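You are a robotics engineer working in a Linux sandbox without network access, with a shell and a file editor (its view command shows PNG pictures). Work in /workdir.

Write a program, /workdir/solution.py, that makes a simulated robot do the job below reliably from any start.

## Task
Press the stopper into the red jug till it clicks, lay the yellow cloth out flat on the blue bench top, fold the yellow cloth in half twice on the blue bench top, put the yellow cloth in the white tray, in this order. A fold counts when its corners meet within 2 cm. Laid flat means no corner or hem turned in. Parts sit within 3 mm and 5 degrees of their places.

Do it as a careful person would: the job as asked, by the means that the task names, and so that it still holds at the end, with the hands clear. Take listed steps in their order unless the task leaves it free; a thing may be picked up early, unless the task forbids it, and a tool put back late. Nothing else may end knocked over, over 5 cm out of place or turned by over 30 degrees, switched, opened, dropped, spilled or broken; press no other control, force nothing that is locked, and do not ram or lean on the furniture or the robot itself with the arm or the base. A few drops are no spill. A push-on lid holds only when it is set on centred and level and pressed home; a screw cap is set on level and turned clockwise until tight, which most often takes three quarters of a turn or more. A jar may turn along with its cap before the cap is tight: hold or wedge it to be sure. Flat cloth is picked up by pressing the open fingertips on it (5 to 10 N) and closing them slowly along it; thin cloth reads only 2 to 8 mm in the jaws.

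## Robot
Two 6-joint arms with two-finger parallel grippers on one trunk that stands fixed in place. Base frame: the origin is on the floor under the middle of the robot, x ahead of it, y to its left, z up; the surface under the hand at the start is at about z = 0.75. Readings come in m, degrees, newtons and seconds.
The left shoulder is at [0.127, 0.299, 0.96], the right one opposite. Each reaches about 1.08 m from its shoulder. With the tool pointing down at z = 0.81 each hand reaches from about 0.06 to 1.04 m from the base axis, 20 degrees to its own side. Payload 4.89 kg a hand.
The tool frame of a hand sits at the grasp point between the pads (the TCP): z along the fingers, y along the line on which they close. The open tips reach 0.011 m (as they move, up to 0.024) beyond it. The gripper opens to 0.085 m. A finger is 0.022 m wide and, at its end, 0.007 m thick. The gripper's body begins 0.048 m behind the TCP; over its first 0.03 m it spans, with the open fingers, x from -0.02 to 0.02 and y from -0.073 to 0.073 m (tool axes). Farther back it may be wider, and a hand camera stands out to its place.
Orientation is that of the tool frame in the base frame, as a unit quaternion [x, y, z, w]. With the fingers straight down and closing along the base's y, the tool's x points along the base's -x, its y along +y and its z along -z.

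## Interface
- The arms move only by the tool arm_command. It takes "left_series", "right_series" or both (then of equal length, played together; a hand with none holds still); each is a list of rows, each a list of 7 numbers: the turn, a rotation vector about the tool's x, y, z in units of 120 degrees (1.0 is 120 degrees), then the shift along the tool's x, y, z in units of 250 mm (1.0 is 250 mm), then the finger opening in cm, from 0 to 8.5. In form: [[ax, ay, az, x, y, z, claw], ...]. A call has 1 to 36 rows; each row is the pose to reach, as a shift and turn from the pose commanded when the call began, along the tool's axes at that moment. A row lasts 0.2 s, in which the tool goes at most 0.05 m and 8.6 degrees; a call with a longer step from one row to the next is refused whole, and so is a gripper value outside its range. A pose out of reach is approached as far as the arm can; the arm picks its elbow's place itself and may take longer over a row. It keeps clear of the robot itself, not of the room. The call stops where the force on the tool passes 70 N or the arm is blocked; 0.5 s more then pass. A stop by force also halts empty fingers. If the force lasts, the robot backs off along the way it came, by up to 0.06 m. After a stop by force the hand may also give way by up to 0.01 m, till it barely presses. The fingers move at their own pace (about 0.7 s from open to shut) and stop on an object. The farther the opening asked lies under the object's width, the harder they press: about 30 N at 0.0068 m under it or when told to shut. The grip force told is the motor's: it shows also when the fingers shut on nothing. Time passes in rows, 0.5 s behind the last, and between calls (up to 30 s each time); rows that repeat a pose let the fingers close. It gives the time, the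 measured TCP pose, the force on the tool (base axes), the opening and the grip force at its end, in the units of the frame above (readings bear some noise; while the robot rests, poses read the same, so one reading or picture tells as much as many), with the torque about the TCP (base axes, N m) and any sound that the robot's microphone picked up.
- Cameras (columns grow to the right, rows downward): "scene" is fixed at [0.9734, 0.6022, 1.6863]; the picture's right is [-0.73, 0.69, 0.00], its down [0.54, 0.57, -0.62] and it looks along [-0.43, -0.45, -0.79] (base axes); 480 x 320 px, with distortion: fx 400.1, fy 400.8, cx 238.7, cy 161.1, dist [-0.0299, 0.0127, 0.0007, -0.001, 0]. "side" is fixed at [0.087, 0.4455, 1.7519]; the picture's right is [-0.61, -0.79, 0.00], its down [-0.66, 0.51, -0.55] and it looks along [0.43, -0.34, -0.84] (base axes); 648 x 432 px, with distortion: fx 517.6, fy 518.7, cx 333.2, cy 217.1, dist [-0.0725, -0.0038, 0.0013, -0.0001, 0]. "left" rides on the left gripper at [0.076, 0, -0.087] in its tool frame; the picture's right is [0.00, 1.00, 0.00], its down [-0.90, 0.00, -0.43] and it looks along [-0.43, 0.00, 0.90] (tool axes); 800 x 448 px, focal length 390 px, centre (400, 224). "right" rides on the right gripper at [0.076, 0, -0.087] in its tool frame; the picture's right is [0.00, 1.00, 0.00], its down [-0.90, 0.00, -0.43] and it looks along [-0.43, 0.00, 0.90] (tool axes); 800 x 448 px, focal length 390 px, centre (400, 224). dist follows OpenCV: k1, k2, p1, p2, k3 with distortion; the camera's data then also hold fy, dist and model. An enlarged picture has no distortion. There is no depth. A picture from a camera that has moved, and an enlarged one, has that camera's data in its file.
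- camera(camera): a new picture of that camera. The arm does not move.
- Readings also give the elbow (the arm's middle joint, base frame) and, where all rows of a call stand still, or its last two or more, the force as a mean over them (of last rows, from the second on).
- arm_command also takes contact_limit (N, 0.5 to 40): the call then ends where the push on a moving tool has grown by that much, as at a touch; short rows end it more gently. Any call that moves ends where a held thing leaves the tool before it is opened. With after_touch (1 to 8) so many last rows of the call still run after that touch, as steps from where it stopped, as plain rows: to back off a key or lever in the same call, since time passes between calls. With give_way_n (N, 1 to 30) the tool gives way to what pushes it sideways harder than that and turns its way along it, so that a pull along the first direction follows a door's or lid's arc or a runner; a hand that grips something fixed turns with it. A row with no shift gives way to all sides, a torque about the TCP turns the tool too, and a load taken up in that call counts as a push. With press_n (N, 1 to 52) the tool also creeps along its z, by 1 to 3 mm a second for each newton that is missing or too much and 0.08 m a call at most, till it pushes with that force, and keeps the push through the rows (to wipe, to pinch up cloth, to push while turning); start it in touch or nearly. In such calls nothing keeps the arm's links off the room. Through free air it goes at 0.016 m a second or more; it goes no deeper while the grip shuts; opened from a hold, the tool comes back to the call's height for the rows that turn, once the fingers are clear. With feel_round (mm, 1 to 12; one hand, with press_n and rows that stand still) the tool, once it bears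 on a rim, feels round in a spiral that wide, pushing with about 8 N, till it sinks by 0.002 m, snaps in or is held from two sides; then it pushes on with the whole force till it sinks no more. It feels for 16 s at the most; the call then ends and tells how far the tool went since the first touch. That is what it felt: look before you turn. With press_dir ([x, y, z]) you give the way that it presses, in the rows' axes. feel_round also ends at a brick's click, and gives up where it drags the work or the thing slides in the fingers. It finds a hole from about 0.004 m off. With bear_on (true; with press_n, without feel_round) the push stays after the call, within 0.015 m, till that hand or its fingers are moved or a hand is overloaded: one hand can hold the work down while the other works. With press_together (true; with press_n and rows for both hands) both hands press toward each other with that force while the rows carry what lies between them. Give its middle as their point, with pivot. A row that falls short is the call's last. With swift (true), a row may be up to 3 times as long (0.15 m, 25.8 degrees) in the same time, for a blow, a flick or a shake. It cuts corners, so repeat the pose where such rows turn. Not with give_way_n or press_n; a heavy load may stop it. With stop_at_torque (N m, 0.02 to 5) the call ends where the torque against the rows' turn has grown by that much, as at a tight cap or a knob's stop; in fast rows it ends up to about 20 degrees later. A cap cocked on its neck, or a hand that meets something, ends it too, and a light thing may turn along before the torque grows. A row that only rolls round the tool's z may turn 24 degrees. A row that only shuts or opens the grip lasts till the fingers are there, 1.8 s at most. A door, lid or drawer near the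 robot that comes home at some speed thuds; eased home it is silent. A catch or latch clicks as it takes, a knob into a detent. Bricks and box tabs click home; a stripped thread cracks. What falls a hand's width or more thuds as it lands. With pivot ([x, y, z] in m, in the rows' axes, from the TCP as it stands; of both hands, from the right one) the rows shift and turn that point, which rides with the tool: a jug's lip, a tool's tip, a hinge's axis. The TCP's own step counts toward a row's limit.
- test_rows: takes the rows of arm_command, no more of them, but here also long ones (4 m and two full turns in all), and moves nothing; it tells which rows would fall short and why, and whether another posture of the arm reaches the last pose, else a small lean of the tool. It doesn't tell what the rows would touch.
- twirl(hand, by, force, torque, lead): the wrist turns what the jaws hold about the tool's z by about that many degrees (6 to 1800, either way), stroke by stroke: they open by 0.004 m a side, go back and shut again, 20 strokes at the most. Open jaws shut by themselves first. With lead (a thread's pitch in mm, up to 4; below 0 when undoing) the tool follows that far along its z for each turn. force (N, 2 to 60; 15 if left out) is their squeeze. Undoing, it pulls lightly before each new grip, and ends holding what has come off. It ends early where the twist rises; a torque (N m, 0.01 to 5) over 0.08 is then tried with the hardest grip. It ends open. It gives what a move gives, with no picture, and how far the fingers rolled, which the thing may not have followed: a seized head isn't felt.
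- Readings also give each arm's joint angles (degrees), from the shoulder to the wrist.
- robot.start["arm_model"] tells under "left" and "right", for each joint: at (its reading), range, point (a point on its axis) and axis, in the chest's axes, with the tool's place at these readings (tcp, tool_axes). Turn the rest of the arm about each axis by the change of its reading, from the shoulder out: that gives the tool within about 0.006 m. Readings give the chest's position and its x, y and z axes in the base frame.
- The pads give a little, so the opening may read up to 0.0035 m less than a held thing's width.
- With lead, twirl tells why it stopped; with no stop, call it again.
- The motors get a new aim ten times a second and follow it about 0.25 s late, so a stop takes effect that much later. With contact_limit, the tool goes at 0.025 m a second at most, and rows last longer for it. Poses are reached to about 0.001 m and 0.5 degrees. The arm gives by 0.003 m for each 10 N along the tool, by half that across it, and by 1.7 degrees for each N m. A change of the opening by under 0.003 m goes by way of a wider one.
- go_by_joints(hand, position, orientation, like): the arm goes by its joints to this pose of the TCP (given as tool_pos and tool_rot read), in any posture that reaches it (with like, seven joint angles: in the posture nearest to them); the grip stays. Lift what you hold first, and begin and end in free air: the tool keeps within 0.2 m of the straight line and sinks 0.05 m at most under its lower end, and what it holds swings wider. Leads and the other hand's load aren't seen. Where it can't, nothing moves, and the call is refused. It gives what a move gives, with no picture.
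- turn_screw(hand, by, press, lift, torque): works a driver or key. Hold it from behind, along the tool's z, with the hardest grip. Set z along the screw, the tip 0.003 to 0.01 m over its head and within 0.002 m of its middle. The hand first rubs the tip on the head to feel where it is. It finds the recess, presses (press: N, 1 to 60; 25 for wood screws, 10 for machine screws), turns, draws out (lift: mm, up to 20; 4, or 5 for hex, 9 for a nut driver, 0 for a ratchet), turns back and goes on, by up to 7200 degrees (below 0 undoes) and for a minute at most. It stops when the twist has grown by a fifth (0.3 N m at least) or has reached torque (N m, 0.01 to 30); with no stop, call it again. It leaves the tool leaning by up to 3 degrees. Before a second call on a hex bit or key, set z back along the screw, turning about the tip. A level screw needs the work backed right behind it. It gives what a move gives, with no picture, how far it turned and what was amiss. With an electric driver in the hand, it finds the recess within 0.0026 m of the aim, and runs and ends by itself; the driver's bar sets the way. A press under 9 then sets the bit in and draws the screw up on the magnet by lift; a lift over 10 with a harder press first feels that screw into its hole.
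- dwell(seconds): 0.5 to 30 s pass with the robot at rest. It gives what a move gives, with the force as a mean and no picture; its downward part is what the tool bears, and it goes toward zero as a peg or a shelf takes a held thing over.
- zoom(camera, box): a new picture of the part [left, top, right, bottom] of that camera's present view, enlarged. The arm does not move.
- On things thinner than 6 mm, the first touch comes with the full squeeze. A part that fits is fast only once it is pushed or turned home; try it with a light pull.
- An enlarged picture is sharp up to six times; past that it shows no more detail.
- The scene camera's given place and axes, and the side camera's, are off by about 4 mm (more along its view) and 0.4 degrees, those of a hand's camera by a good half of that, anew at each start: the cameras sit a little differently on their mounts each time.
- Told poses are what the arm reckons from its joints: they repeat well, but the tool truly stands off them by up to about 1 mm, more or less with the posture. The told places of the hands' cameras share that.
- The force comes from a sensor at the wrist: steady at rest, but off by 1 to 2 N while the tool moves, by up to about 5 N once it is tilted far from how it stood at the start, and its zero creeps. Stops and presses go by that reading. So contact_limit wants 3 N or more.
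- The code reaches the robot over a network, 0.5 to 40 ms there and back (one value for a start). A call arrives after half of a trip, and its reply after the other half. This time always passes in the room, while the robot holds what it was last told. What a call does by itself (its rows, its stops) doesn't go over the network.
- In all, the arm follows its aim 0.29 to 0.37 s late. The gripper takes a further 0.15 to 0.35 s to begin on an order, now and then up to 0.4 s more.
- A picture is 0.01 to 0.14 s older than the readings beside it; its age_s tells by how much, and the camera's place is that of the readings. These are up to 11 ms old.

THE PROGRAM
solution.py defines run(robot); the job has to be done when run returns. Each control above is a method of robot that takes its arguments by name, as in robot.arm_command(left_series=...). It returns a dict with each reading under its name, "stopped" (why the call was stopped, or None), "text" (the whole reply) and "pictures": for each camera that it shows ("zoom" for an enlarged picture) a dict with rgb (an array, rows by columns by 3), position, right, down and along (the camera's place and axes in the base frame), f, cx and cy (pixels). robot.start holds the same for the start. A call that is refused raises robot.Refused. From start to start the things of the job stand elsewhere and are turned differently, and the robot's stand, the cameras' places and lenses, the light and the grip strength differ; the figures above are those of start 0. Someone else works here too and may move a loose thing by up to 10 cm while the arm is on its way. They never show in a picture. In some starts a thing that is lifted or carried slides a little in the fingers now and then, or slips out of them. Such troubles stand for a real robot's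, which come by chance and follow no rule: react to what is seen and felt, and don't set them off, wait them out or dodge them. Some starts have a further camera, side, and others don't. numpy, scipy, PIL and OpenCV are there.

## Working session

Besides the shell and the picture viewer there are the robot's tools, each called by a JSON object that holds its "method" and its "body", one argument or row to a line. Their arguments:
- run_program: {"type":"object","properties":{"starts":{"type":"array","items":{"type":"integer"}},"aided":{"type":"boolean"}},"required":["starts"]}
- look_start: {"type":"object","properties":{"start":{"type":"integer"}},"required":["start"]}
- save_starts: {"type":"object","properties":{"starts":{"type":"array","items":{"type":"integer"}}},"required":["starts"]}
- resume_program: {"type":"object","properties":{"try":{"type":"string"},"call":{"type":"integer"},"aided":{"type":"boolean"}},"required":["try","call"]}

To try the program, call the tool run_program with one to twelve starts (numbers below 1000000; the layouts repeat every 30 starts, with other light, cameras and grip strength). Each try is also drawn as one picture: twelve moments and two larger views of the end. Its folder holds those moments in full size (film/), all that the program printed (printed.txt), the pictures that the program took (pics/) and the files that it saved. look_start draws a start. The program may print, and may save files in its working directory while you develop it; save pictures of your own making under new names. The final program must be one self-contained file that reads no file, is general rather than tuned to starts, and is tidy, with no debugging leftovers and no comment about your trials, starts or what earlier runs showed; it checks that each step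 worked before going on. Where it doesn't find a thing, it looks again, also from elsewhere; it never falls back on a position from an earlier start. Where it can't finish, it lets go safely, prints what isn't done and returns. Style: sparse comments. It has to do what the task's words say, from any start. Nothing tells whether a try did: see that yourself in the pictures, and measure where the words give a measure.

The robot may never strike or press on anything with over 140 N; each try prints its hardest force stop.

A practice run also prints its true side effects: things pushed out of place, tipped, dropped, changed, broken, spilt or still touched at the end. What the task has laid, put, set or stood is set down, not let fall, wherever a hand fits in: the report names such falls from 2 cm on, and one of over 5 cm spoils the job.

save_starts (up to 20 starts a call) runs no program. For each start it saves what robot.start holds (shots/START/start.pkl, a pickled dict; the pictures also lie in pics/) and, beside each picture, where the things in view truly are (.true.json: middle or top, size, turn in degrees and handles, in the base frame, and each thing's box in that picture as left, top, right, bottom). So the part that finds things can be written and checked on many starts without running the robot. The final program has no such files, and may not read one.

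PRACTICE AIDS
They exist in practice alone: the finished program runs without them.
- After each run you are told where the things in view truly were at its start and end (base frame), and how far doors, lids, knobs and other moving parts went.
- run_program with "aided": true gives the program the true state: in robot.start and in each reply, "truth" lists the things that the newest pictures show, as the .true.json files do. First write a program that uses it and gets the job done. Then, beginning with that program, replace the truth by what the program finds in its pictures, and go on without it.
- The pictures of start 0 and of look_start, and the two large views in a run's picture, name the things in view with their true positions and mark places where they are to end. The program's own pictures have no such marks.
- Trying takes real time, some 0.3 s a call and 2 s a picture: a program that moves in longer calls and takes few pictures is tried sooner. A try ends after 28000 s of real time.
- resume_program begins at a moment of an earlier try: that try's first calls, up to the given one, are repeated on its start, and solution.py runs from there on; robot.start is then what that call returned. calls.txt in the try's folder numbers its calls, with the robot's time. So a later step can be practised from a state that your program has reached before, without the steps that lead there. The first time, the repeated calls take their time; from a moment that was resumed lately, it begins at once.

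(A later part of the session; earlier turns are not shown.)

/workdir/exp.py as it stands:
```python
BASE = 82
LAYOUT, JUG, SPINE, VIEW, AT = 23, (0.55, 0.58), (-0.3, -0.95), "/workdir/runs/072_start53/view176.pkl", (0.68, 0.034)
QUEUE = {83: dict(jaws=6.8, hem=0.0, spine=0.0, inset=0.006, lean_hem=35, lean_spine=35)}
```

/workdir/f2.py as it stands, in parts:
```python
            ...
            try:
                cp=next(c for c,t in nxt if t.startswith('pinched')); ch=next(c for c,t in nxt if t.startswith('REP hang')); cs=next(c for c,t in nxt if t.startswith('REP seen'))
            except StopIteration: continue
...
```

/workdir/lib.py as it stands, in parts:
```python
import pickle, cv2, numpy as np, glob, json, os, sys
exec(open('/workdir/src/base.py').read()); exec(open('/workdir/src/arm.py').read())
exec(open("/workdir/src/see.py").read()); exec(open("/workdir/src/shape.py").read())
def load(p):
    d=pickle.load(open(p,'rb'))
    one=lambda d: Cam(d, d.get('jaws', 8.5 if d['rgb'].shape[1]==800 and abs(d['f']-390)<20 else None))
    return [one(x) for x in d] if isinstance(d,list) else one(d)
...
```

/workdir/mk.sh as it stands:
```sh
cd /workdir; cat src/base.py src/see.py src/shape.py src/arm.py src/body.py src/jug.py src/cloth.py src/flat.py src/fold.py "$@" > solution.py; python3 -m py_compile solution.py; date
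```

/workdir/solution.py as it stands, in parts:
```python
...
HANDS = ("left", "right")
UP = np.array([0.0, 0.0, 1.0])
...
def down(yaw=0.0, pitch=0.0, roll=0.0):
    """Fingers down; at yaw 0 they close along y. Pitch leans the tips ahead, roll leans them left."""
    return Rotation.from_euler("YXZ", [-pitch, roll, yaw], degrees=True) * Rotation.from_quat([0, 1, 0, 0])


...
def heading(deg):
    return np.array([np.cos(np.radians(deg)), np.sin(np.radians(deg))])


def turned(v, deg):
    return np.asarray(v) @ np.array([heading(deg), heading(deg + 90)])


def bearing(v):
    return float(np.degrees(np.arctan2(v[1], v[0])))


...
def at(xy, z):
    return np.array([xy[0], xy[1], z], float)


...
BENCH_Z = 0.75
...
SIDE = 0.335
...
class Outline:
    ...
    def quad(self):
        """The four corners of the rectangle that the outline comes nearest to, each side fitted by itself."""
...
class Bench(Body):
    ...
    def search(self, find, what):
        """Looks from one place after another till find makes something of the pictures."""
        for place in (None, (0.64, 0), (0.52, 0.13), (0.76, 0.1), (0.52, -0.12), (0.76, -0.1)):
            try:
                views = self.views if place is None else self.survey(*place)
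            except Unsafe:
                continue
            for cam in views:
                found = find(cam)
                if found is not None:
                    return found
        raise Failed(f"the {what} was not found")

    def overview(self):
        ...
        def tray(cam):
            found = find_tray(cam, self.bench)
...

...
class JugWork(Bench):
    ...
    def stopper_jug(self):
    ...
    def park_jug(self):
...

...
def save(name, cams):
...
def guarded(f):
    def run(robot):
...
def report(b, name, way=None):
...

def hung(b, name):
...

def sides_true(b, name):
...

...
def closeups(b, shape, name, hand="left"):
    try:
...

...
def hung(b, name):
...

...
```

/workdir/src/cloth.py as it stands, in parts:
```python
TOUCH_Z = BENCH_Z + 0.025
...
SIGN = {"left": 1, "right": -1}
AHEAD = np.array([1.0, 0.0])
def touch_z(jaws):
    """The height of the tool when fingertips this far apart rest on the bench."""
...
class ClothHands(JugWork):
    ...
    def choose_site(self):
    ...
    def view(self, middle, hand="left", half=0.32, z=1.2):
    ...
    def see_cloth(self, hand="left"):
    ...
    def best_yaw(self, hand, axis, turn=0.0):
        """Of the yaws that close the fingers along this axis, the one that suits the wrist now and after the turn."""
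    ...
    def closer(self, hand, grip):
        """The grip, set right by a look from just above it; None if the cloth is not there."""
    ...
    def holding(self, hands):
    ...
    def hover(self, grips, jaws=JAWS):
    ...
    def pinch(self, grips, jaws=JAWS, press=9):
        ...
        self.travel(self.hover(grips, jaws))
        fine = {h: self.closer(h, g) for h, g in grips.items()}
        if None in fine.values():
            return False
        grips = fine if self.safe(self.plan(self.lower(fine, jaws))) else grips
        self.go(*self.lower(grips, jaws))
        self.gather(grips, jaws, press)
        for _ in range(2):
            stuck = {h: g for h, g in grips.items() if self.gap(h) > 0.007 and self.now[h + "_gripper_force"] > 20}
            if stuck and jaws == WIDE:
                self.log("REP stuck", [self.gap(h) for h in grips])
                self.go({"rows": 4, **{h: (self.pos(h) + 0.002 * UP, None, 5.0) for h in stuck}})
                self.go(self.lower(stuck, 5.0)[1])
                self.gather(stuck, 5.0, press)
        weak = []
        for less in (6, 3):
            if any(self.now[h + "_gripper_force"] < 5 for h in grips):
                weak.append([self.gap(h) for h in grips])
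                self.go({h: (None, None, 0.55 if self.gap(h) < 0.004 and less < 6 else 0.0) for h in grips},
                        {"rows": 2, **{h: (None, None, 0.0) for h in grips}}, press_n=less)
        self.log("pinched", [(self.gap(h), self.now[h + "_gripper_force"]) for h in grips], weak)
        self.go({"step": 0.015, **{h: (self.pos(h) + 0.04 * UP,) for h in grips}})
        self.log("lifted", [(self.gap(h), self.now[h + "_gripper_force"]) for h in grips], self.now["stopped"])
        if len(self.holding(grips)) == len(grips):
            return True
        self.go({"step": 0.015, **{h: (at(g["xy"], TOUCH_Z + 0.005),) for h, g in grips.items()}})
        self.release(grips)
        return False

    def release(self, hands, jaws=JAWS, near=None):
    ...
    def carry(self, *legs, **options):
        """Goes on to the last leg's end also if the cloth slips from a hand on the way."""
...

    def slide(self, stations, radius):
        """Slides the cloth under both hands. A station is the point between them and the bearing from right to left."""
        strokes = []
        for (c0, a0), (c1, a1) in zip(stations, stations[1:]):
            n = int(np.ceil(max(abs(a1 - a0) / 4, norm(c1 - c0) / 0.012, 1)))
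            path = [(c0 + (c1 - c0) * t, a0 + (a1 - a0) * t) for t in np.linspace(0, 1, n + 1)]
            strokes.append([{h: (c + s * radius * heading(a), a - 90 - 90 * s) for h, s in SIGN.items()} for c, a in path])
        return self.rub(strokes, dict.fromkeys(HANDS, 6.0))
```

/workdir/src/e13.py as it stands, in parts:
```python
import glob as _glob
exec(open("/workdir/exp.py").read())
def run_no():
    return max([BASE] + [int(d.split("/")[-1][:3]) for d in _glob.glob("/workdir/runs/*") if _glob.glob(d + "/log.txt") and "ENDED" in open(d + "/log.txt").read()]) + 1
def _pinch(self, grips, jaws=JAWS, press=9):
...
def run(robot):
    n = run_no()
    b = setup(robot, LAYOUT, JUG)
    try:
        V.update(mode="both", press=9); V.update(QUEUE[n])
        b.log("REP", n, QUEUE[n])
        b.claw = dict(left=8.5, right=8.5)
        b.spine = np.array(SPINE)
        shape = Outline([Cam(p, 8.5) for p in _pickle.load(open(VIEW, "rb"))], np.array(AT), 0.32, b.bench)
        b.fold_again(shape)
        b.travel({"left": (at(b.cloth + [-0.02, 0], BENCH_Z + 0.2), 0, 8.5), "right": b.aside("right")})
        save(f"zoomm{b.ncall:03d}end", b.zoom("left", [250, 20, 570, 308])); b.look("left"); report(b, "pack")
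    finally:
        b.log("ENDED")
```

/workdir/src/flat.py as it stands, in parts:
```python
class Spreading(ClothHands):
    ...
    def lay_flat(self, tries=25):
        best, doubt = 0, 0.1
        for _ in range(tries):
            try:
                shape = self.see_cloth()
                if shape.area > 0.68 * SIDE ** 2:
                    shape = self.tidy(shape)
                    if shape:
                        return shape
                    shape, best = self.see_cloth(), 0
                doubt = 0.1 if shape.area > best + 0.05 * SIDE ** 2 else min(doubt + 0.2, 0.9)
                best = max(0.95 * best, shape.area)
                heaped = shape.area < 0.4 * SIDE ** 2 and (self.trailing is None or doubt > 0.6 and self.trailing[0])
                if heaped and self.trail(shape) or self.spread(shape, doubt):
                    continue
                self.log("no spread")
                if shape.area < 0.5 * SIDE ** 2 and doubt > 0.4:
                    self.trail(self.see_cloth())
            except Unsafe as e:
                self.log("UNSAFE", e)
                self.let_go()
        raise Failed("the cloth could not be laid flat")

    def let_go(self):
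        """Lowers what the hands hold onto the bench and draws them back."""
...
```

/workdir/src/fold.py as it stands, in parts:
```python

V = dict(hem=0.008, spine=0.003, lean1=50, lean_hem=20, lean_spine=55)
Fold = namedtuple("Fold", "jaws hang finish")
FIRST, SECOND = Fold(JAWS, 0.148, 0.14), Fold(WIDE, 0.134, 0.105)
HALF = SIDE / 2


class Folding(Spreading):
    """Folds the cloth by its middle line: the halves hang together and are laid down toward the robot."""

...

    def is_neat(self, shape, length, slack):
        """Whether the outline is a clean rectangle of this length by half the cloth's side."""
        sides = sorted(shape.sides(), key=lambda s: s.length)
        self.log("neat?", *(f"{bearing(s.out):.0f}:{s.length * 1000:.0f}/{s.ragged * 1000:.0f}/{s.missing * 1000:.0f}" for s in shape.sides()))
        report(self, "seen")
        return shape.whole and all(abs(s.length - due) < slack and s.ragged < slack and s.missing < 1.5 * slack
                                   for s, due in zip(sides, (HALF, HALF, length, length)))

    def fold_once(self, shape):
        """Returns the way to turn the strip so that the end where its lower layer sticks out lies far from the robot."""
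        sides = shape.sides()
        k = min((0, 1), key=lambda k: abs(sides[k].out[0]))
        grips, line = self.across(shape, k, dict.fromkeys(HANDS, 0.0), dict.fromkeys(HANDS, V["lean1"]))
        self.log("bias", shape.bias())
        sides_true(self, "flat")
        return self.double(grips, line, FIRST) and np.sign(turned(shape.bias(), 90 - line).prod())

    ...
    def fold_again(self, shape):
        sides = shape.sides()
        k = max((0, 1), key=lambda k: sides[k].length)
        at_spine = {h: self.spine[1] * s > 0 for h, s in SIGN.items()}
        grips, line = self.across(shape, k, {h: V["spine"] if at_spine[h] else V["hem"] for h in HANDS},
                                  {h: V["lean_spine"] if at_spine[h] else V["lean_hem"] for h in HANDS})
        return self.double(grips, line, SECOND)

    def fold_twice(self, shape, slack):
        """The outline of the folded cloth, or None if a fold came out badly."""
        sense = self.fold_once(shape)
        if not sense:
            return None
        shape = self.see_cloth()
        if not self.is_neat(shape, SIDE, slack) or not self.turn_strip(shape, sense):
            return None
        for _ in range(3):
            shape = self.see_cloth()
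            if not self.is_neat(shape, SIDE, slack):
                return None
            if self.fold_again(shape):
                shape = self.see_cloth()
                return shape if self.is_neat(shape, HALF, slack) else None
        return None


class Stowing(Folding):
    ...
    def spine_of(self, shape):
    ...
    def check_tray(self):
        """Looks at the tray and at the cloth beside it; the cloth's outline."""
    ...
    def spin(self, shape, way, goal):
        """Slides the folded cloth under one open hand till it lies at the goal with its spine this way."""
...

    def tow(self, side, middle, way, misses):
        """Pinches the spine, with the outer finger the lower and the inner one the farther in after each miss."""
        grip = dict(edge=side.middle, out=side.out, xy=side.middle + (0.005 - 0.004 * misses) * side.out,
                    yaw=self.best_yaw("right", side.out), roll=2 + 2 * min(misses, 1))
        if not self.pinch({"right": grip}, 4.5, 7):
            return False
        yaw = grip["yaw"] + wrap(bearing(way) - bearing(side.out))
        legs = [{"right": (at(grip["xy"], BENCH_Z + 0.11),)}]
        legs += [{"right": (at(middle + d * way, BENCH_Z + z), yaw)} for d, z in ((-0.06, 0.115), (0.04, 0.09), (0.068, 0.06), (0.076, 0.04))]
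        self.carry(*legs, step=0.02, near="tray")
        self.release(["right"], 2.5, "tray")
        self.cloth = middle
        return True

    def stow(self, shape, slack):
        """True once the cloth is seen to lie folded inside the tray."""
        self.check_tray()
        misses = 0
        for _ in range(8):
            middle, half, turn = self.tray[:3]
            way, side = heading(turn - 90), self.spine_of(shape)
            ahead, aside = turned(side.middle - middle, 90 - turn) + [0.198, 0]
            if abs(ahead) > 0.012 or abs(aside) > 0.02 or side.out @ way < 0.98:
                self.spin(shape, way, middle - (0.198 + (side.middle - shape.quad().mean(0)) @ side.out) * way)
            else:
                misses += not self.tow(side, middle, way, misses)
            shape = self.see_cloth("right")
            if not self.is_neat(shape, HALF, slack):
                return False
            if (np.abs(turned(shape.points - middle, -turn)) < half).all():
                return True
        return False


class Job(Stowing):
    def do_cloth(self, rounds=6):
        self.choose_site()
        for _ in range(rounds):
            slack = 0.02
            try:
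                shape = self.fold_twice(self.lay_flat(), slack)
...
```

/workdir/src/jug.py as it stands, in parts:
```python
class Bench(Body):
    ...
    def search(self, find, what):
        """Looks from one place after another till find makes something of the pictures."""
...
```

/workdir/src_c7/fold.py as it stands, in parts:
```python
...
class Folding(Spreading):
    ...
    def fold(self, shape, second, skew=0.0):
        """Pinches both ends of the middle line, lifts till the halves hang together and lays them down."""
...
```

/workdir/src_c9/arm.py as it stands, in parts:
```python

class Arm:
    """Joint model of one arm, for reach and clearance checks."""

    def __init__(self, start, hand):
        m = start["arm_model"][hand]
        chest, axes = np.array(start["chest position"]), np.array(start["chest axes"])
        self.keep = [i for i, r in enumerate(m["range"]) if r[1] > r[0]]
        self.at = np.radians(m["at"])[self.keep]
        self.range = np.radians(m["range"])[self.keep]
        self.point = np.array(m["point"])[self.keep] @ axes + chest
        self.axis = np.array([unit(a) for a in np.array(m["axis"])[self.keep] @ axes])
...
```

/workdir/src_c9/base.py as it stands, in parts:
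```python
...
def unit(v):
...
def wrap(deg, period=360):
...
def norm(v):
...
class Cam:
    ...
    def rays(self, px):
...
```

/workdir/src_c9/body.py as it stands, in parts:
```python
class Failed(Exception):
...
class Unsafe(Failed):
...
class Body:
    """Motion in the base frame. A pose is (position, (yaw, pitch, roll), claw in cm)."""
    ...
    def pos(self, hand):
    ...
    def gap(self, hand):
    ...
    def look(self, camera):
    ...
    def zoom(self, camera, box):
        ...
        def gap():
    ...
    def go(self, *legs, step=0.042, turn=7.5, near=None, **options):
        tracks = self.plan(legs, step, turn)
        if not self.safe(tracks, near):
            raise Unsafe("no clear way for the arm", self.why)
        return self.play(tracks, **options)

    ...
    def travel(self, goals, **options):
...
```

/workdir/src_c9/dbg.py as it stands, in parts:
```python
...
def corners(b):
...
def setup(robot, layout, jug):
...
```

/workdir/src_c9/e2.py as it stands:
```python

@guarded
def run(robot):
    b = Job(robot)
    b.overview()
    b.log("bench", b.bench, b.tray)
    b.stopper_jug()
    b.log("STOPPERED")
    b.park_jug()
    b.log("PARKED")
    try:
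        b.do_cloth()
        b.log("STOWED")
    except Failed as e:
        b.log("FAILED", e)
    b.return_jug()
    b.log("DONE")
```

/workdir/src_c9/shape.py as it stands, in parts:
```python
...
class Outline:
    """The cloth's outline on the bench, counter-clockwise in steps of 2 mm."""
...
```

```bash
cd /workdir; cp -r src src_c11; python3 - <<'EOF'
import re
p='src/fold.py'; s=open(p).read()
a=s.index('    def tow(self'); 
s=s[:a]+'''    def tow(self, side, middle, way, misses):
        """Slides one finger of the leaning hand under the spine, takes it and draws it over the rim to the far wall."""
        aside = (0, 0.035, -0.035)[misses % 3] * turned(side.out, 90)
        edge, yaw = side.middle + aside, self.best_yaw("right", side.out)
        grip = dict(edge=edge, out=side.out, xy=edge, yaw=yaw)
        self.travel(self.hover({"right": grip}, 4.5))
        grip = self.closer("right", grip)
        if grip is None:
            return False

        def tip(xy, z, lean, jaws=0.0, **options):
            back = down(yaw, 0, lean).apply([0, jaws / 200, JAWS_TIP - touch_z(jaws) + BENCH_Z - JAWS_TIP])
            return {"right": (at(xy, BENCH_Z + z + 0.007 * np.sin(np.radians(lean))) + back, (yaw, 0, lean), jaws), **options}

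        edge = grip["xy"]
        self.go(tip(edge + 0.015 * way, 0.04, 45, 2.5), tip(edge + 0.012 * way, 0.006, 45, 2.5, step=0.012),
                tip(edge + 0.012 * way, 0.0005, 45, 2.5, rest=1))
        self.go(tip(edge - (0.012 + 0.003 * misses) * way, 0.0005, 45, 2.5, step=0.006, rest=1))
        self.go({"rows": 6, "ease": True, "right": (None, None, 0.0)}, {"rows": 2, "right": ()})
        self.go({"step": 0.015, "right": (self.pos("right") + 0.04 * UP,)})
        self.log("REP scooped", self.gap("right"), self.now["stopped"])
        if not self.holding(["right"]):
            self.release(["right"], 2.5)
            return False
        path = ((-0.06, 0.09, 10), (0.03, 0.065, 10), (0.056, 0.035, 8), (0.069, 0.015, 5))
        self.carry(tip(edge + 0.02 * way, 0.085, 20), *(tip(middle + aside + d * way, z, lean) for d, z, lean in path), step=0.02, near="tray")
        self.release(["right"], 2.5, "tray")
        self.cloth = middle
        return True

    def stow(self, shape, slack):
        """True once the cloth is seen to lie folded inside the tray."""
        self.check_tray()
        misses = 0
        for _ in range(10):
            middle, half, turn = self.tray[:3]
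            way, side = heading(turn - 90), self.spine_of(shape)
            ahead, aside = turned(side.middle - middle, 90 - turn) + [STAGE, 0]
            if not -0.03 < ahead < 0.01 or abs(aside) > 0.025 or side.out @ way < 0.975:
                self.spin(shape, way, middle - (STAGE + (side.middle - shape.quad().mean(0)) @ side.out) * way)
            else:
                misses += not self.tow(side, middle, way, misses)
            shape = self.see_cloth("right")
            if not self.is_neat(shape, SQUARE, slack + 0.008):
                return False
            if (np.abs(turned(shape.points - middle, -turn)) < half).all():
                return True
        return False


class Job(Stowing):
    def __init__(self, robot):
        super().__init__(robot)
        self.undone = ["the stopper is not pressed home", "the cloth is not laid flat",
                       "the cloth is not folded twice", "the cloth is not in the tray"]

    def do_cloth(self, rounds=6):
        """Begins again from the flat cloth whenever a fold comes out badly."""
        self.choose_site()
        steps = self.undone
        for attempt in range(rounds):
            slack = 0.002 * max(attempt - 2, 0) ** 2
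            try:
                self.undone = steps
                shape = self.lay_flat()
                self.undone = steps[1:]
                shape = self.fold_twice(shape, slack)
                if shape:
                    closeups(self, shape, "pack")
                    self.undone = steps[2:]
                    if self.stow(shape, slack):
                        closeups(self, self.see_cloth("right"), "tray", "right")
                        self.undone = []
                        return
            except Unsafe:
                self.log("UNSAFE", self.why)
                self.let_go()
            self.hints, self.trailing = [], None
            self.log("REDO")
        raise Failed("the folds kept coming out badly")

    def do_all(self):
        self.overview()
        self.stopper_jug()
        self.undone = self.undone[1:]
        self.log("STOPPERED")
        self.park_jug()
        self.do_cloth()
        self.log("STOWED")

    def clear_hands(self):
        self.let_go()
        if self.bench is not None:
            self.travel({h: self.aside(h) for h in HANDS})

    def attempt(self, work):
        try:
            work()
            return True
        except (Failed, self.robot.Refused) as error:
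            self.log("FAILED", error)
            print(f"Stopped: {error}")
            return False


def run(robot):
    job = Job(robot)
    if not job.attempt(job.do_all):
        job.attempt(job.let_go)
    if not job.attempt(job.return_jug):
        job.undone.append("the jug is not back in its place")
    job.attempt(job.clear_hands)
    job.log("DONE")
    print("Not done: " + "; ".join(job.undone) if job.undone else "Done.")
'''
s=s.replace("JAWS_TIP - touch_z(jaws) + BENCH_Z - JAWS_TIP","BENCH_Z - touch_z(jaws)")
s=s.replace('''V = dict(hem=0.008, spine=0.003, lean1=50, lean_hem=20, lean_spine=55)
''','')
s=s.replace('HALF = SIDE / 2\n','''HALF = SIDE / 2
Limits = namedtuple("Limits", "length over missing")
STRIP, SQUARE = Limits(SIDE, 0.009, 0.012), Limits(HALF, 0.016, 0.014)
STAGE = 0.228
''')
a=s.index('    def is_neat'); b=s.index('    def fold_once')
s=s[:a]+'''    def is_neat(self, shape, limits, slack):
        """Whether the outline is a clean rectangle of the right size: layers that lie askew make it larger or ragged."""
        sides = sorted(shape.sides(), key=lambda s: s.length)
        excess = np.array([s.length for s in sides]) - [HALF, HALF, limits.length, limits.length]
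        self.log("neat?", *(f"{bearing(s.out):.0f}:{s.length * 1000:.0f}/{s.ragged * 1000:.0f}/{s.missing * 1000:.0f}" for s in shape.sides()))
        report(self, "seen")
        return (shape.whole and excess.min() > -0.0105 - slack and excess[:2].max() < limits.over + slack
                and excess.max() < 0.016 + slack and excess.sum() < 0.02 + 3 * slack
                and all(s.ragged < 0.0065 + slack and s.missing < limits.missing + slack for s in sides))

'''+s[b:]
s=s.replace('self.is_neat(shape, SIDE, slack)','self.is_neat(shape, STRIP, slack)').replace('self.is_neat(shape, HALF, slack)','self.is_neat(shape, SQUARE, slack)')
s=s.replace('dict.fromkeys(HANDS, V["lean1"])','dict.fromkeys(HANDS, 50)')
s=s.replace('''{h: V["spine"] if at_spine[h] else V["hem"] for h in HANDS},
                                  {h: V["lean_spine"] if at_spine[h] else V["lean_hem"] for h in HANDS})''','''{h: 0.003 if at_spine[h] else 0.008 for h in HANDS},
                                  {h: 55 if at_spine[h] else 20 for h in HANDS})''')
open(p,'w').write(s)

p='src/cloth.py'; s=open(p).read()
s=s.replace('        weak = []\n','').replace('                weak.append([self.gap(h) for h in grips])\n','').replace('for h in grips], weak)','for h in grips])')
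open(p,'w').write(s)
p='src/flat.py'; s=open(p).read()
s=s.replace('''            except Unsafe as e:
                self.log("UNSAFE", e)''','''            except Unsafe:
                self.log("UNSAFE", self.why)''')
open(p,'w').write(s)
p='src/body.py'; s=open(p).read()
s=s.replace('raise Unsafe("no clear way for the arm", self.why)','raise Unsafe("no clear way for the arm")')
open(p,'w').write(s)
open('src/e2.py','w').write('''
Body.why = None
run = guarded(run)
''')
open('tidy.py','w').write('''import ast, re, sys
names = "base see shape arm body jug cloth flat fold".split()
src = "".join(open(f"/workdir/src/{n}.py").read() for n in names)
DEBUG = ("self.log(", "job.log(", "save(", "hung(", "report(", "closeups(", "sides_true(", "self.why =")
out = [l for l in src.split("\\n") if not l.strip().startswith(DEBUG) and not l.rstrip().endswith("# dbg")]
text = "\\n".join(out)
tree = ast.parse(text)
for f in ast.walk(tree):
    if isinstance(f, ast.FunctionDef):
        st = {n.id for n in ast.walk(f) if isinstance(n, ast.Name) and isinstance(n.ctx, ast.Store)} | {a.arg for a in f.args.args}
        ld = {n.id for n in ast.walk(f) if isinstance(n, ast.Name) and isinstance(n.ctx, ast.Load)}
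        if st - ld - {"_", "self"}: print("unused in", f.name, st - ld - {"_", "self"})
        if len(re.findall(r"\\b" + f.name + r"\\b", text)) < 2 and f.name != "run": print("unused def", f.name)
for n in tree.body:
    if isinstance(n, ast.Assign):
        for t in ast.walk(n.targets[0]):
            if isinstance(t, ast.Name) and len(re.findall(r"\\b" + t.id + r"\\b", text)) < 2: print("unused const", t.id)
open("/workdir/solution.py", "w").write(text)
print(len(out), "lines; longest", max(map(len, out)))
''')
EOF
python3 tidy.py; grep -n "log\|truth\|why\|ncall" solution.py
```

```text
unused def on_plane
unused in red {'cam'}
1588 lines; longest 143
170:    return cv2.morphologyEx(mask.astype(np.uint8), cv2.MORPH_OPEN, kernel) > 0
```

```bash
cd /workdir; python3 - <<'EOF'
p='src/base.py'; s=open(p).read()
a=s.index('\n    def on_plane'); b=s.index('\n\nclass Arm')
open('src/dbg.py','a').write('''
def _on_plane(self, px, z):
    d = self.rays(px)
    return self.pos + d * ((z - self.pos[2]) / d[..., 2])[..., None]
Cam.on_plane = _on_plane
''')
s=s[:a]+s[b:]
open(p,'w').write(s)
p='src/fold.py'; s=open(p).read()
s=s.replace('STAGE = 0.228','STAGE = 0.235').replace('if not -0.03 < ahead < 0.01 or','if not -0.03 < ahead < 0.008 or')
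open(p,'w').write(s)
EOF
python3 tidy.py; grep -n "rays" src/*.py | head; cat t30.py | head -40
python3 - <<'EOF'
import glob,re
for d in sorted(glob.glob('/workdir/runs/0[5-8]*')):
    try: L=open(d+'/log.txt').read().split('\n')
    except: continue
    L=[l for l in L if l.startswith('[')]
    last=''; strip=''; pin=''
    for i,l in enumerate(L):
        if 'pinched' in l: pin=re.sub(r'np.float64','',l.split('pinched')[1])[:44]
        if 'lifted' in l: lif=l.split('lifted')[1][:40]
        if 'neat?' in l:
            v=[list(map(int,x.split(':')[1].split('/'))) for x in l.split('neat?')[1].split()]
            mx=max(x[0] for x in v)
            if mx>280: strip=l.split('neat?')[1]; last='s'; 
            elif last=='s':
                m=re.search(r'spread (\d+)(.*)',L[i+1]); last='p'
                print(d[-11:],m and m.group(1),'|',' '.join(f'{x[0]}/{x[1]}/{x[2]}' for x in v),'|',pin, m and m.group(2))
EOF
```

```text
unused def on_plane
unused in red {'cam'}
1588 lines; longest 143
src/base.py:98:    def rays(self, px):
src/base.py:105:        d = self.rays(px)
src/shape.py:114:        """For each side of the quad: how far the outline strays from it, and how far it keeps from its first corner."""
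import re,glob,sys
from lib import *
for d in sorted(sum((glob.glob('runs/'+p+'*') for p in sys.argv[1:]),[])):
    T=truths(d); ev=[(int(m[1]),m[2]) for l in open(d+'/log.txt') if (m:=re.match(r'\[\S+ \S+ c(\d+)\] (.*)',l))]
    at_=lambda c: np.array(T[max(k for k in T if k<=c)]['own_corners'])*1000
    out=[]
    for c,t in ev:
        w=t.split()[0]
        if w=='view' and float(t.split()[1])>0.62:
            C=at_(c); out.append('['+' '.join('%d'%(z-750) for z in C[:,2])+'|%d]'%norm(C-np.roll(C,1,0)).min())
        elif w=='view': out.append('.')
        elif w in('spread','trail','smooth','comb','iron','widen','swivel'): out.append(w[:2].upper())
        elif w=='fold': out.append('FOLD')
        elif w=='neat?':
            C=at_(c); D=norm(C[:,None]-C[None]); out.append('e%d'%(min(max(D[0,1],D[2,3]),max(D[0,3],D[1,2])) if D.max()>200 else D.max()))
        elif w=='REDO': out.append('REDO\n     ')
    print(d[5:],' '.join(out).replace('. ',''))
061_start39 21 | 165/2/3 166/2/2 172/5/8 177/1/11 |  [(0.0036, 10.1), (0.0039, 7.3)] []  (-8,-3,z1) (-7,-9,z1) (+10,+2,z2) (+6,+8,z1)
061_start39 42 | 163/3/6 165/1/1 183/5/13 174/3/11 |  [(0.0135, 23.1), (0.0036, 6.0)] []  (-4,-4,z1) (-0,+29,z1) (+8,-12,z1) (-2,-13,z1)
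061_start41 23 | 170/3/1 179/4/11 170/1/14 167/3/3 |  [(0.0032, 16.3), (0.0032, 40.7)] []  (-3,-1,z1) (-11,+9,z3) (+7,-2,z2) (+5,-8,z1)
061_start42 14 | 164/2/3 172/3/7 163/2/10 162/1/3 |  [(0.0041, 8.0), (0.0037, 6.1)] []  (+5,+1,z8) (+3,+6,z2) (-3,-1,z1) (-6,-5,z4)
061_start43 27 | 172/2/7 186/3/5 166/1/13 168/3/5 |  [(0.0031, 5.6), (0.0037, 6.7)] []  (+7,+7,z1) (-12,+10,z1) (-1,-6,z1) (+5,-11,z1)
061_start43 34 | 160/3/3 173/9/6 192/4/23 160/4/13 |  [(0.0031, 11.5), (0.0027, 30.5)] []  (+0,+4,z1) (-9,-15,z1) (+1,-6,z1) (+7,+15,z6)
067_start32 34 | 168/5/7 163/3/6 170/3/6 177/2/14 |  [(0.0119, 43.3), (0.0031, 8.0)] []  (+13,+0,z4) (+10,-3,z1) (-4,-13,z3) (-18,+14,z4)
067_start46 26 | 171/2/13 172/3/8 168/3/7 161/4/1 |  [(0.0029, 10.1), (0.0035, 13.5)] []  (+7,+3,z1) (+4,-11,z13) (-12,+5,z1) (+0,+3,z1)
067_start47 114 | 159/3/17 173/6/14 171/18/2 186/15/30 |  [(0.0027, 12.9), (0.0042, 45.1)] []  (-14,+38,z5) (+5,-74,z12) (+0,+19,z1) (+9,+17,z1)
067_start47 39 | 172/2/9 177/2/4 173/9/19 169/3/1 |  [(0.003, 11.3), (0.003, 44.6)] []  (+17,-7,z1) (-22,-11,z5) (-3,+17,z9) (+7,+0,z3)
067_start48 66 | 141/2/3 190/13/4 177/27/30 167/6/12 |  [(0.0036, 11.6), (0.0024, 22.7)] []  (+26,-38,z4) (-12,+16,z1) (-7,+12,z1) (-7,+10,z8)
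/068_start9 19 | 171/1/3 171/1/8 167/1/1 169/1/1 |  [(0.0036, 12.6), (0.0036, 13.8)] []  (-9,+5,z1) (+3,-6,z1) (+9,-0,z1) (-3,+2,z7)
/069_start9 60 | 169/1/4 190/17/1 172/28/35 174/2/4 |  [(0.0036, 10.3), (0.0104, 36.4)] []  (-2,+26,z1) (-17,-32,z1) (+19,-15,z3) (-1,+20,z1)
/070_start9 18 | 160/1/1 177/2/8 170/1/7 168/2/2 |  [(0.0036, 11.1), (0.0036, 12.4)] []  (-2,+1,z1) (+3,-9,z1) (+5,+3,z1) (-6,+5,z8)
/071_start9 17 | 178/2/6 172/3/11 162/1/4 169/3/4 |  [(0.0028, 36.9), (0.0032, 36.9)] [[0.0036,   (-6,+5,z1) (+5,-6,z1) (+7,-3,z1) (-8,+3,z6)
072_start49 89 | 157/3/3 223/41/1 215/41/61 155/2/1 |  [(0.004, 10.2), (0.012, 30.9)] []  (+4,-24,z17) (+21,-44,z14) (-15,+30,z1) (-9,+39,z1)
072_start50 18 | 176/3/4 176/4/11 162/1/6 167/2/4 |  [(0.0049, 6.3), (0.0035, 6.6)] []  (-8,-2,z1) (+7,-5,z2) (+8,+1,z2) (-7,+7,z3)
072_start51 19 | 175/4/3 171/4/9 168/1/6 166/2/4 |  [(0.0029, 39.8), (0.0068, 26.0)] []  (+10,-2,z4) (+7,-5,z1) (-7,+3,z1) (-8,+4,z3)
072_start53 43 | 169/4/4 176/16/2 182/12/29 166/2/2 |  [(0.0041, 9.2), (0.0036, 8.7)] []  (-7,-7,z6) (+21,+21,z1) (-9,-10,z5) (-7,-3,z11)
072_start55 23 | 171/1/5 164/1/2 168/6/3 181/7/19 |  [(0.0068, 22.3), (0.0037, 12.6)] []  (-3,-10,z2) (+2,-6,z3) (+12,+8,z2) (-9,+8,z4)Traceback (most recent call last):
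  File "<stdin>", line 2, in <module>
ValueError: substring not found
```

```bash
cd /workdir; python3 - <<'EOF'
p='src/base.py'; s=open(p).read()
a=s.index('\n    def rays')
open('src/dbg.py','a').write('''
def _rays(self, px):
    px = np.asarray(px, float)
    n = cv2.undistortPoints(px.reshape(-1, 1, 2) + 0.5, self.K, self.dist).reshape(-1, 2)
    d = np.c_[n, np.ones(len(n))] @ self.R
    return (d / np.linalg.norm(d, axis=1, keepdims=True)).reshape(px.shape[:-1] + (3,))
Cam.rays = _rays
def _on_plane(self, px, z):
    d = self.rays(px)
    return self.pos + d * ((z - self.pos[2]) / d[..., 2])[..., None]
Cam.on_plane = _on_plane
''')
open(p,'w').write(s[:a])
p='src/fold.py'; s=open(p).read()
s=s.replace('STAGE = 0.228','STAGE = 0.235').replace('if not -0.03 < ahead < 0.01 or','if not -0.03 < ahead < 0.008 or')
open(p,'w').write(s)
p='src/cloth.py'; s=open(p).read()
s=s.replace('def slide(self, stations, radius):','def slide(self, stations, radius, jaws=6.0):').replace('dict.fromkeys(HANDS, 6.0))','dict.fromkeys(HANDS, jaws))')
open(p,'w').write(s)
EOF
cat exp.py; cat lib.py; grep -m1 bench runs/072_start53/log.txt
cat > src/e14.py <<'EOF'

import glob as _glob
exec(open("/workdir/exp.py").read())
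def run_no():
    return max([BASE] + [int(d.split("/")[-1][:3]) for d in _glob.glob("/workdir/runs/*") if _glob.glob(d + "/log.txt") and "ENDED" in open(d + "/log.txt").read()]) + 1
def tips(points, z, lean, jaws=0.0, **o):
    leg = dict(o)
    for h, s in SIGN.items():
        r = down(-90 * s, lean)
        n = np.array([np.cos(np.radians(lean)), 0, np.sin(np.radians(lean))]) * np.sign(lean)
        leg[h] = (at(points[h], BENCH_Z + z) + n * jaws / 200 - r.apply([0, 0, touch_z(jaws) - BENCH_Z]), (-90 * s, lean), jaws)
    return leg
def efold(b, P, shape):
    side = max(shape.sides(), key=lambda s: -s.out[0])
    lengths = {h: max(shape.sides(), key=lambda q: q.out[1] * s).length for h, s in SIGN.items()}
    along = turned(side.out, -90)
    ok = b.slide([(side.middle - 0.075 * side.out, bearing(along)), (np.array([b.edge - P["over"] + 0.075, side.middle[1]]), 90)], min(side.length / 2 - 0.018, 0.13))
    b.log("REP pulled", ok, lengths, b.edge, corners(b).ravel())
    b.cloth = np.array([b.edge + 0.145, side.middle[1]])
    shape = b.view(b.cloth)
    q = shape.quad(); far = q[np.argsort(q[:, 0])[2:]]; near = q[np.argsort(q[:, 0])[:2]]
    far = dict(zip(HANDS, far[np.argsort(-far[:, 1])])); near = dict(zip(HANDS, near[np.argsort(-near[:, 1])]))
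    b.log("REP seen", near, far)
    near = {h: far[h] + unit(near[h] - far[h]) * lengths[h] for h in HANDS}
    grip = {h: np.array([b.edge - 0.003, near[h][1] - s * P["inset"]]) for h, s in SIGN.items()}
    goal = {h: far[h] + (grip[h] - near[h]) * [-1, 1] + P["ahead"] * AHEAD for h in HANDS}
    b.log("REP grip", grip, goal)
    off = lambda pts, dx: {h: p + dx * AHEAD for h, p in pts.items()}
    b.travel({h: (at(grip[h] - 0.01 * AHEAD, TOUCH_Z + 0.07), -90 * s, 6.0) for h, s in SIGN.items()})
    for h in HANDS: save(f"hover{b.ncall:03d}{h}", b.look(h))
    def pic(n):
        for h in P["cams"]: save(f"zoom{h[0]}{b.ncall:03d}{n}", b.zoom(h, [200, 130, 600, 430]))
    f = P["lean"]
    b.go(tips(off(grip, -0.04), 0.04, f, 6.0), tips(off(grip, -0.04), -0.022, f, 6.0), tips(off(grip, -0.003), -0.022, f, 6.0, step=0.015, rest=1))
    pic("under")
    b.go(tips(grip, 0.004, f, 6.0, step=0.012), tips(grip, 0.004, f, 0.0, rows=6, ease=True, rest=2))
    b.log("REP gripped", [(b.gap(h), b.now[h + "_gripper_force"]) for h in HANDS]); pic("grip")
    mix = lambda t: {h: grip[h] + (goal[h] - grip[h]) * t for h in HANDS}
    path = [tips(mix(t), z, f + (P["end"] - f) * u) for t, z, u in P["path"]]
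    b.go(*path[:3], step=0.025); b.log("REP top", [b.gap(h) for h in HANDS], b.now["stopped"]); pic("top"); b.snap("top", 0.2)
    b.go(*path[3:], tips(goal, P["z"], P["end"], step=0.012, rest=1), step=0.022); pic("laid"); report(b, "laid", -AHEAD)
    b.go(tips(goal, P["z"], P["end"], P["open"], rows=4))
    b.go({"step": 0.012, **{h: (b.pos(h) + [P["out"][0], 0, P["out"][1]],) for h in HANDS}}, {h: (b.pos(h) + [P["out"][0], 0, 0.08],) for h in HANDS})
    pic("left")
    b.cloth = np.mean(list(goal.values()), 0) - 0.06 * AHEAD
DEF = dict(over=0.025, inset=0.017, lean=45, end=-40, z=0.009, open=2.0, out=(0.03, 0.02), ahead=0.0, cams=HANDS,
           path=[(0.1, 0.055, 0.15), (0.32, 0.11, 0.38), (0.52, 0.125, 0.55), (0.76, 0.088, 0.78), (0.94, 0.032, 1)])
@guarded
def run(robot):
    n = run_no()
    b = setup(robot, LAYOUT, JUG)
    try:
        P = dict(DEF, **QUEUE[n])
        b.log("REP", n, QUEUE[n])
        b.claw = dict(left=8.5, right=8.5)
        b.spine = np.array(SPINE)
        shape = Outline([Cam(p, 8.5) for p in _pickle.load(open(VIEW, "rb"))], np.array(AT), 0.32, b.bench)
        b.look("scene"); b.log("REP start", corners(b).ravel())
        side = max(shape.sides(), key=lambda s: -s.out[0])
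        turn = wrap(180 - bearing(side.out)); line = 90 + 55 * np.sign(turn)
        goal = np.array([b.edge + 0.2, b.site[1]])
        b.log("REP turn", turn, b.slide([(shape.quad().mean(0), line - turn), (goal, line)], 0.1, 3.0))
        b.cloth = goal
        efold(b, P, b.see_cloth())
        b.travel({"left": (at(b.cloth + [-0.02, 0], BENCH_Z + 0.2), 0, 8.5), "right": b.aside("right")})
        save(f"zoomm{b.ncall:03d}end", b.zoom("left", [250, 20, 570, 308])); b.look("left"); report(b, "pack", -AHEAD)
    finally:
        b.log("ENDED")
EOF
sed -i 's/^BASE *=.*/BASE=83/' exp.py; echo 'QUEUE={84:dict()}' >> exp.py; sh mk.sh src/dbg.py src/e14.py
```

```text
BASE = 82
LAYOUT, JUG, SPINE, VIEW, AT = 23, (0.55, 0.58), (-0.3, -0.95), "/workdir/runs/072_start53/view176.pkl", (0.68, 0.034)
QUEUE = {83: dict(jaws=6.8, hem=0.0, spine=0.0, inset=0.006, lean_hem=35, lean_spine=35)}
import pickle, cv2, numpy as np, glob, json, os, sys
exec(open('/workdir/src/base.py').read()); exec(open('/workdir/src/arm.py').read())
exec(open("/workdir/src/see.py").read()); exec(open("/workdir/src/shape.py").read())
def load(p):
    d=pickle.load(open(p,'rb'))
    one=lambda d: Cam(d, d.get('jaws', 8.5 if d['rgb'].shape[1]==800 and abs(d['f']-390)<20 else None))
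    return [one(x) for x in d] if isinstance(d,list) else one(d)
np.set_printoptions(precision=3,suppress=True,linewidth=200)
def start(s): return pickle.load(open(f'/workdir/shots/{s}/start.pkl','rb'))
def things(s):
    T={}
    for f in glob.glob(f'/workdir/shots/{s}/pics/*.true.json'):
        for t in json.load(open(f))['things']: T[t['name']]=t
    return T
def tri(cs,ps):
    A=np.zeros((3,3));b=np.zeros(3)
    for c,p in zip(cs,ps):
        r=c.rays(np.array(p,float)); M=np.eye(3)-np.outer(r,r); A+=M;b+=M@c.pos
    return np.linalg.solve(A,b)
def mont(ims, cols, out='/workdir/v/a.jpg', w=None, labels=None):
    ims=[i if i.ndim==3 else np.dstack([i]*3) for i in ims]
    if w: ims=[cv2.resize(i,(w,int(i.shape[0]*w/i.shape[1])),interpolation=cv2.INTER_AREA if i.shape[1]>w else cv2.INTER_CUBIC) for i in ims]
    H=max(i.shape[0] for i in ims); W=max(i.shape[1] for i in ims)
    rows=(len(ims)+cols-1)//cols
    M=np.zeros((rows*H,cols*W,3),np.uint8)
    for k,i in enumerate(ims):
        i=np.ascontiguousarray(i).copy()
        if labels: cv2.putText(i,str(labels[k]),(4,16),0,0.5,(255,255,255),1,cv2.LINE_AA)
        M[k//cols*H:k//cols*H+i.shape[0],k%cols*W:k%cols*W+i.shape[1]]=i
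    cv2.imwrite(out,M[:,:,::-1],[cv2.IMWRITE_JPEG_QUALITY,90])
def truths(d):
    T={}
    for l in open(d+'/truth.jsonl'):
        r=json.loads(l)
        for t in r['truth']:
            if t['name']=='yellow cloth' and 'own_corners' in t: T[r['call']]=t
    return T
[2.4 3s c3] bench [[ 0.48  -0.625]
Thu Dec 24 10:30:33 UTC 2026
```

{"method": "resume_program", "body": {
  "try": "072_start53",
  "call": 176,
  "aided": true
}}

```text
start 53: the program ran to its end; ended at 419 s after 28 calls; force stops 0; side effects: pc cloth is still touched; picture: runs/084_start53/film.png
truly, at the start (base frame, m): small red jug middle [0.616, 0.257, 0.842], turned 102.0 degrees; small black stopper middle [0.545, 0.423, 0.77], turned -47.0 degrees; yellow cloth middle [0.773, 0.261, 0.77], its own corners [[0.675, 0.286, 0.754], [0.728, 0.163, 0.751], [0.763, 0.218, 0.782], [0.804, 0.327, 0.751]], 29% lying open; blue bench top top [0.825, -0.02, 0.75], turned -90.0 degrees; tray top [0.695, -0.34, 0.754], turned -90.0 degrees; white tray middle [0.695, -0.34, 0.766], turned -90.0 degrees
truly, at the end (base frame, m): small red jug middle [0.547, 0.504, 0.842], turned 102.0 degrees; small black stopper middle [0.545, 0.515, 0.931], turned -48.0 degrees; yellow cloth middle [0.663, 0.04, 0.789], its own corners [[0.632, 0.115, 0.904], [0.631, 0.099, 0.902], [0.781, 0.115, 0.751], [0.781, 0.116, 0.76]], 29% lying open; blue bench top top [0.825, -0.02, 0.75], turned -90.0 degrees; tray top [0.695, -0.34, 0.754], turned -90.0 degrees; white tray middle [0.695, -0.34, 0.766], turned -90.0 degrees
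EXC
```

```bash
cd /workdir; cat >> lib.py <<'EOF'
def _rays(self, px):
    px = np.asarray(px, float)
    n = cv2.undistortPoints(px.reshape(-1, 1, 2) + 0.5, self.K, self.dist).reshape(-1, 2)
    d = np.c_[n, np.ones(len(n))] @ self.R
    return (d / np.linalg.norm(d, axis=1, keepdims=True)).reshape(px.shape[:-1] + (3,))
Cam.rays = _rays
Cam.on_plane = lambda self, px, z: self.pos + self.rays(px) * ((z - self.pos[2]) / self.rays(px)[..., 2])[..., None]
EOF
cut -c1-260 runs/084_start53/log.txt | sed 's/array//g' | tail -42; cat zm.py; python3 zm.py 084 3 480
```

```text
      c9 t395.6 {} l:15 p[0.5848 0.098  0.8198] a[-90.  -0.  -0.] f[-0.4  0.6  0.4] g0.0605 0.0 r:15 p[ 0.5851 -0.0317  0.8199] a[90.  0. -0.] f[0.  0.4 0.7] g0.06 0.0 
      c10 t397.1 {} l:4 p[0.5854 0.0994 0.7732] a[-90.   0.   0.] f[-0.7  0.6  0. ] g0.0605 0.0 r:4 p[ 0.5844 -0.0322  0.7737] a[90.  0. -0.] f[0.4 0.1 0.4] g0.06 0.2 
      c11 t398.6 {'press_n': 4} l:4 p[0.5852 0.0992 0.7705] a[-90.   0.   0.] f[-1.2  0.7  5.7] g0.0607 0.8 r:4 p[ 0.5846 -0.0324  0.7702] a[90.  0. -0.] f[0.  0.2 3.3] g0.06 0.7 
      c12 t400.5 {'press_n': 4} l:6 p[0.5309 0.0993 0.7706] a[-90.   0.   0.] f[1.6 1.2 3.7] g0.0607 0.6 r:6 p[ 0.5299 -0.0308  0.7701] a[90.  0.  0.] f[1.3 0.  3.3] g0.06 1.2 
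[400.5 48s c12] rubbed None
      c13 t401.8 {} l:3 p[0.5298 0.0999 0.8185] a[-90.   0.   0.] f[-0.2  0.1 -0.5] g0.0605 0.0 r:3 p[ 0.5291 -0.0309  0.8188] a[90. -0.  0.] f[0.  0.4 0.3] g0.06 0.1 
[401.8 52s c13] REP pulled True {'left': np.float64(0.3323533421887754), 'right': np.float64(0.34486129445108826)} 0.48 [0.456 0.119 0.743 0.457 0.117 0.743 0.788 0.112 0.751 0.788 0.113 0.76 ]
      c14 t405.7 {} l:16 p[0.4942 0.0551 1.2002] a[0. 0. 0.] f[-0.9  1.  -0.6] g0.0852 0.0 r:16 p[ 0.4613 -0.4743  1.0614] a[-0. -0. -0.] f[ 0.2  0.5 -0.3] g0.0847 0.0 
      c15 camera {'camera': 'left'}
[405.7 56s c15] view 0.5077834707061705 (True, ([0.6263, 0.0332]))
[405.7 56s c15] REP seen {'left': ([0.4589, 0.1189]), 'right': ([ 0.4551, -0.0463])} {'left': ([0.79  , 0.1159]), 'right': ([ 0.8004, -0.0522])}
[405.7 56s c15] REP grip {'left': ([0.477 , 0.1019]), 'right': ([ 0.477 , -0.0293])} {'left': ([0.7706, 0.0989]), 'right': ([ 0.7789, -0.0352])}
      c16 t409.6 {} l:15 p[0.4661 0.1006 0.8453] a[-90.  -0.  -0.] f[0.1 1.1 0.4] g0.0605 0.1 r:15 p[ 0.4667 -0.03    0.844 ] a[90.  0. -0.] f[-0.2  0.4  0.4] g0.06 0.1 
      c17 camera {'camera': 'left'}
      c18 camera {'camera': 'right'}
      c19 t413.0 {} l:13 p[0.4816 0.102  0.7627] a[-90.  45.  -0.] f[-2.2 -1.8 -0.7] g0.0605 0.1 r:13 p[ 0.482  -0.0289  0.7632] a[90. 45.  0.] f[-1.2  0.6  1. ] g0.06 0.1 
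      c20 zoom {'camera': 'left', 'box': [200, 130, 600, 430]}
      c21 zoom {'camera': 'right', 'box': [200, 130, 600, 430]}
      c22 t416.0 {} l:11 p[0.459  0.102  0.7715] a[-90.  45.  -0.] f[-1.2 -2.  -0.7] g0.0024 6.8 r:11 p[ 0.4594 -0.0295  0.7721] a[90. 45.  0.] f[-0.8  0.8  1.4] g0.0024 8.7 
[416.0 81s c22] REP gripped [(0.0024, 6.8), (0.0024, 8.7)]
      c23 zoom {'camera': 'left', 'box': [200, 130, 600, 430]}
      c24 zoom {'camera': 'right', 'box': [200, 130, 600, 430]}
      c25 t418.8 {} l:10 p[0.6306 0.0993 0.8998] a[-90.  -2.   0.] f[-0.6  0.4  0. ] g0.0024 6.6 r:10 p[ 0.6344 -0.0328  0.8993] a[90. -2.  0.] f[ 0.2  0.3 -0.1] g0.0024 8.9 
[418.8 94s c25] REP top [0.0024, 0.0024] None
      c26 zoom {'camera': 'left', 'box': [200, 130, 600, 430]}
      c27 zoom {'camera': 'right', 'box': [200, 130, 600, 430]}
      c28 zoom {'camera': 'scene', 'box': [162, 109, 286, 208]}
[418.8 97s c28] top spread 214 [0.632 0.115 0.904 0.63  0.099 0.902 0.781 0.115 0.751 0.781 0.116 0.76 ] [([0.6306, 0.0993, 0.8998]), ([ 0.6344, -0.0328,  0.8993])] [0.0024, 0.0024]
[418.8 97s c28] ENDED
Traceback (most recent call last):
  File "solution.py", line 1661, in run
    try: f(robot)
         ~^^^^^^^
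  File "solution.py", line 1797, in run
    efold(b, P, b.see_cloth())
    ~~~~~^^^^^^^^^^^^^^^^^^^^^
  File "solution.py", line 1774, in efold
    b.go(*path[3:], tips(goal, P["z"], P["end"], step=0.012, rest=1), step=0.022); pic("laid"); report(b, "laid", -AHEAD)
    ~~~~^^^^^^^^^^^^^^^^^^^^^^^^^^^^^^^^^^^^^^^^^^^^^^^^^^^^^^^^^^^^^^^^^^^^^^^^^
  File "solution.py", line 621, in go
    raise Unsafe("no clear way for the arm")
<run_path>.Unsafe: no clear way for the arm
from lib import *
fs=[f for r in sys.argv[1].split(',') for f in sorted(glob.glob('runs/'+r+'*/zoom*.pkl'))]
mont([load(f).rgb for f in fs],int(sys.argv[2]),w=int(sys.argv[3]),labels=[f[5:8]+' '+os.path.basename(f)[4:-4] for f in fs])
```

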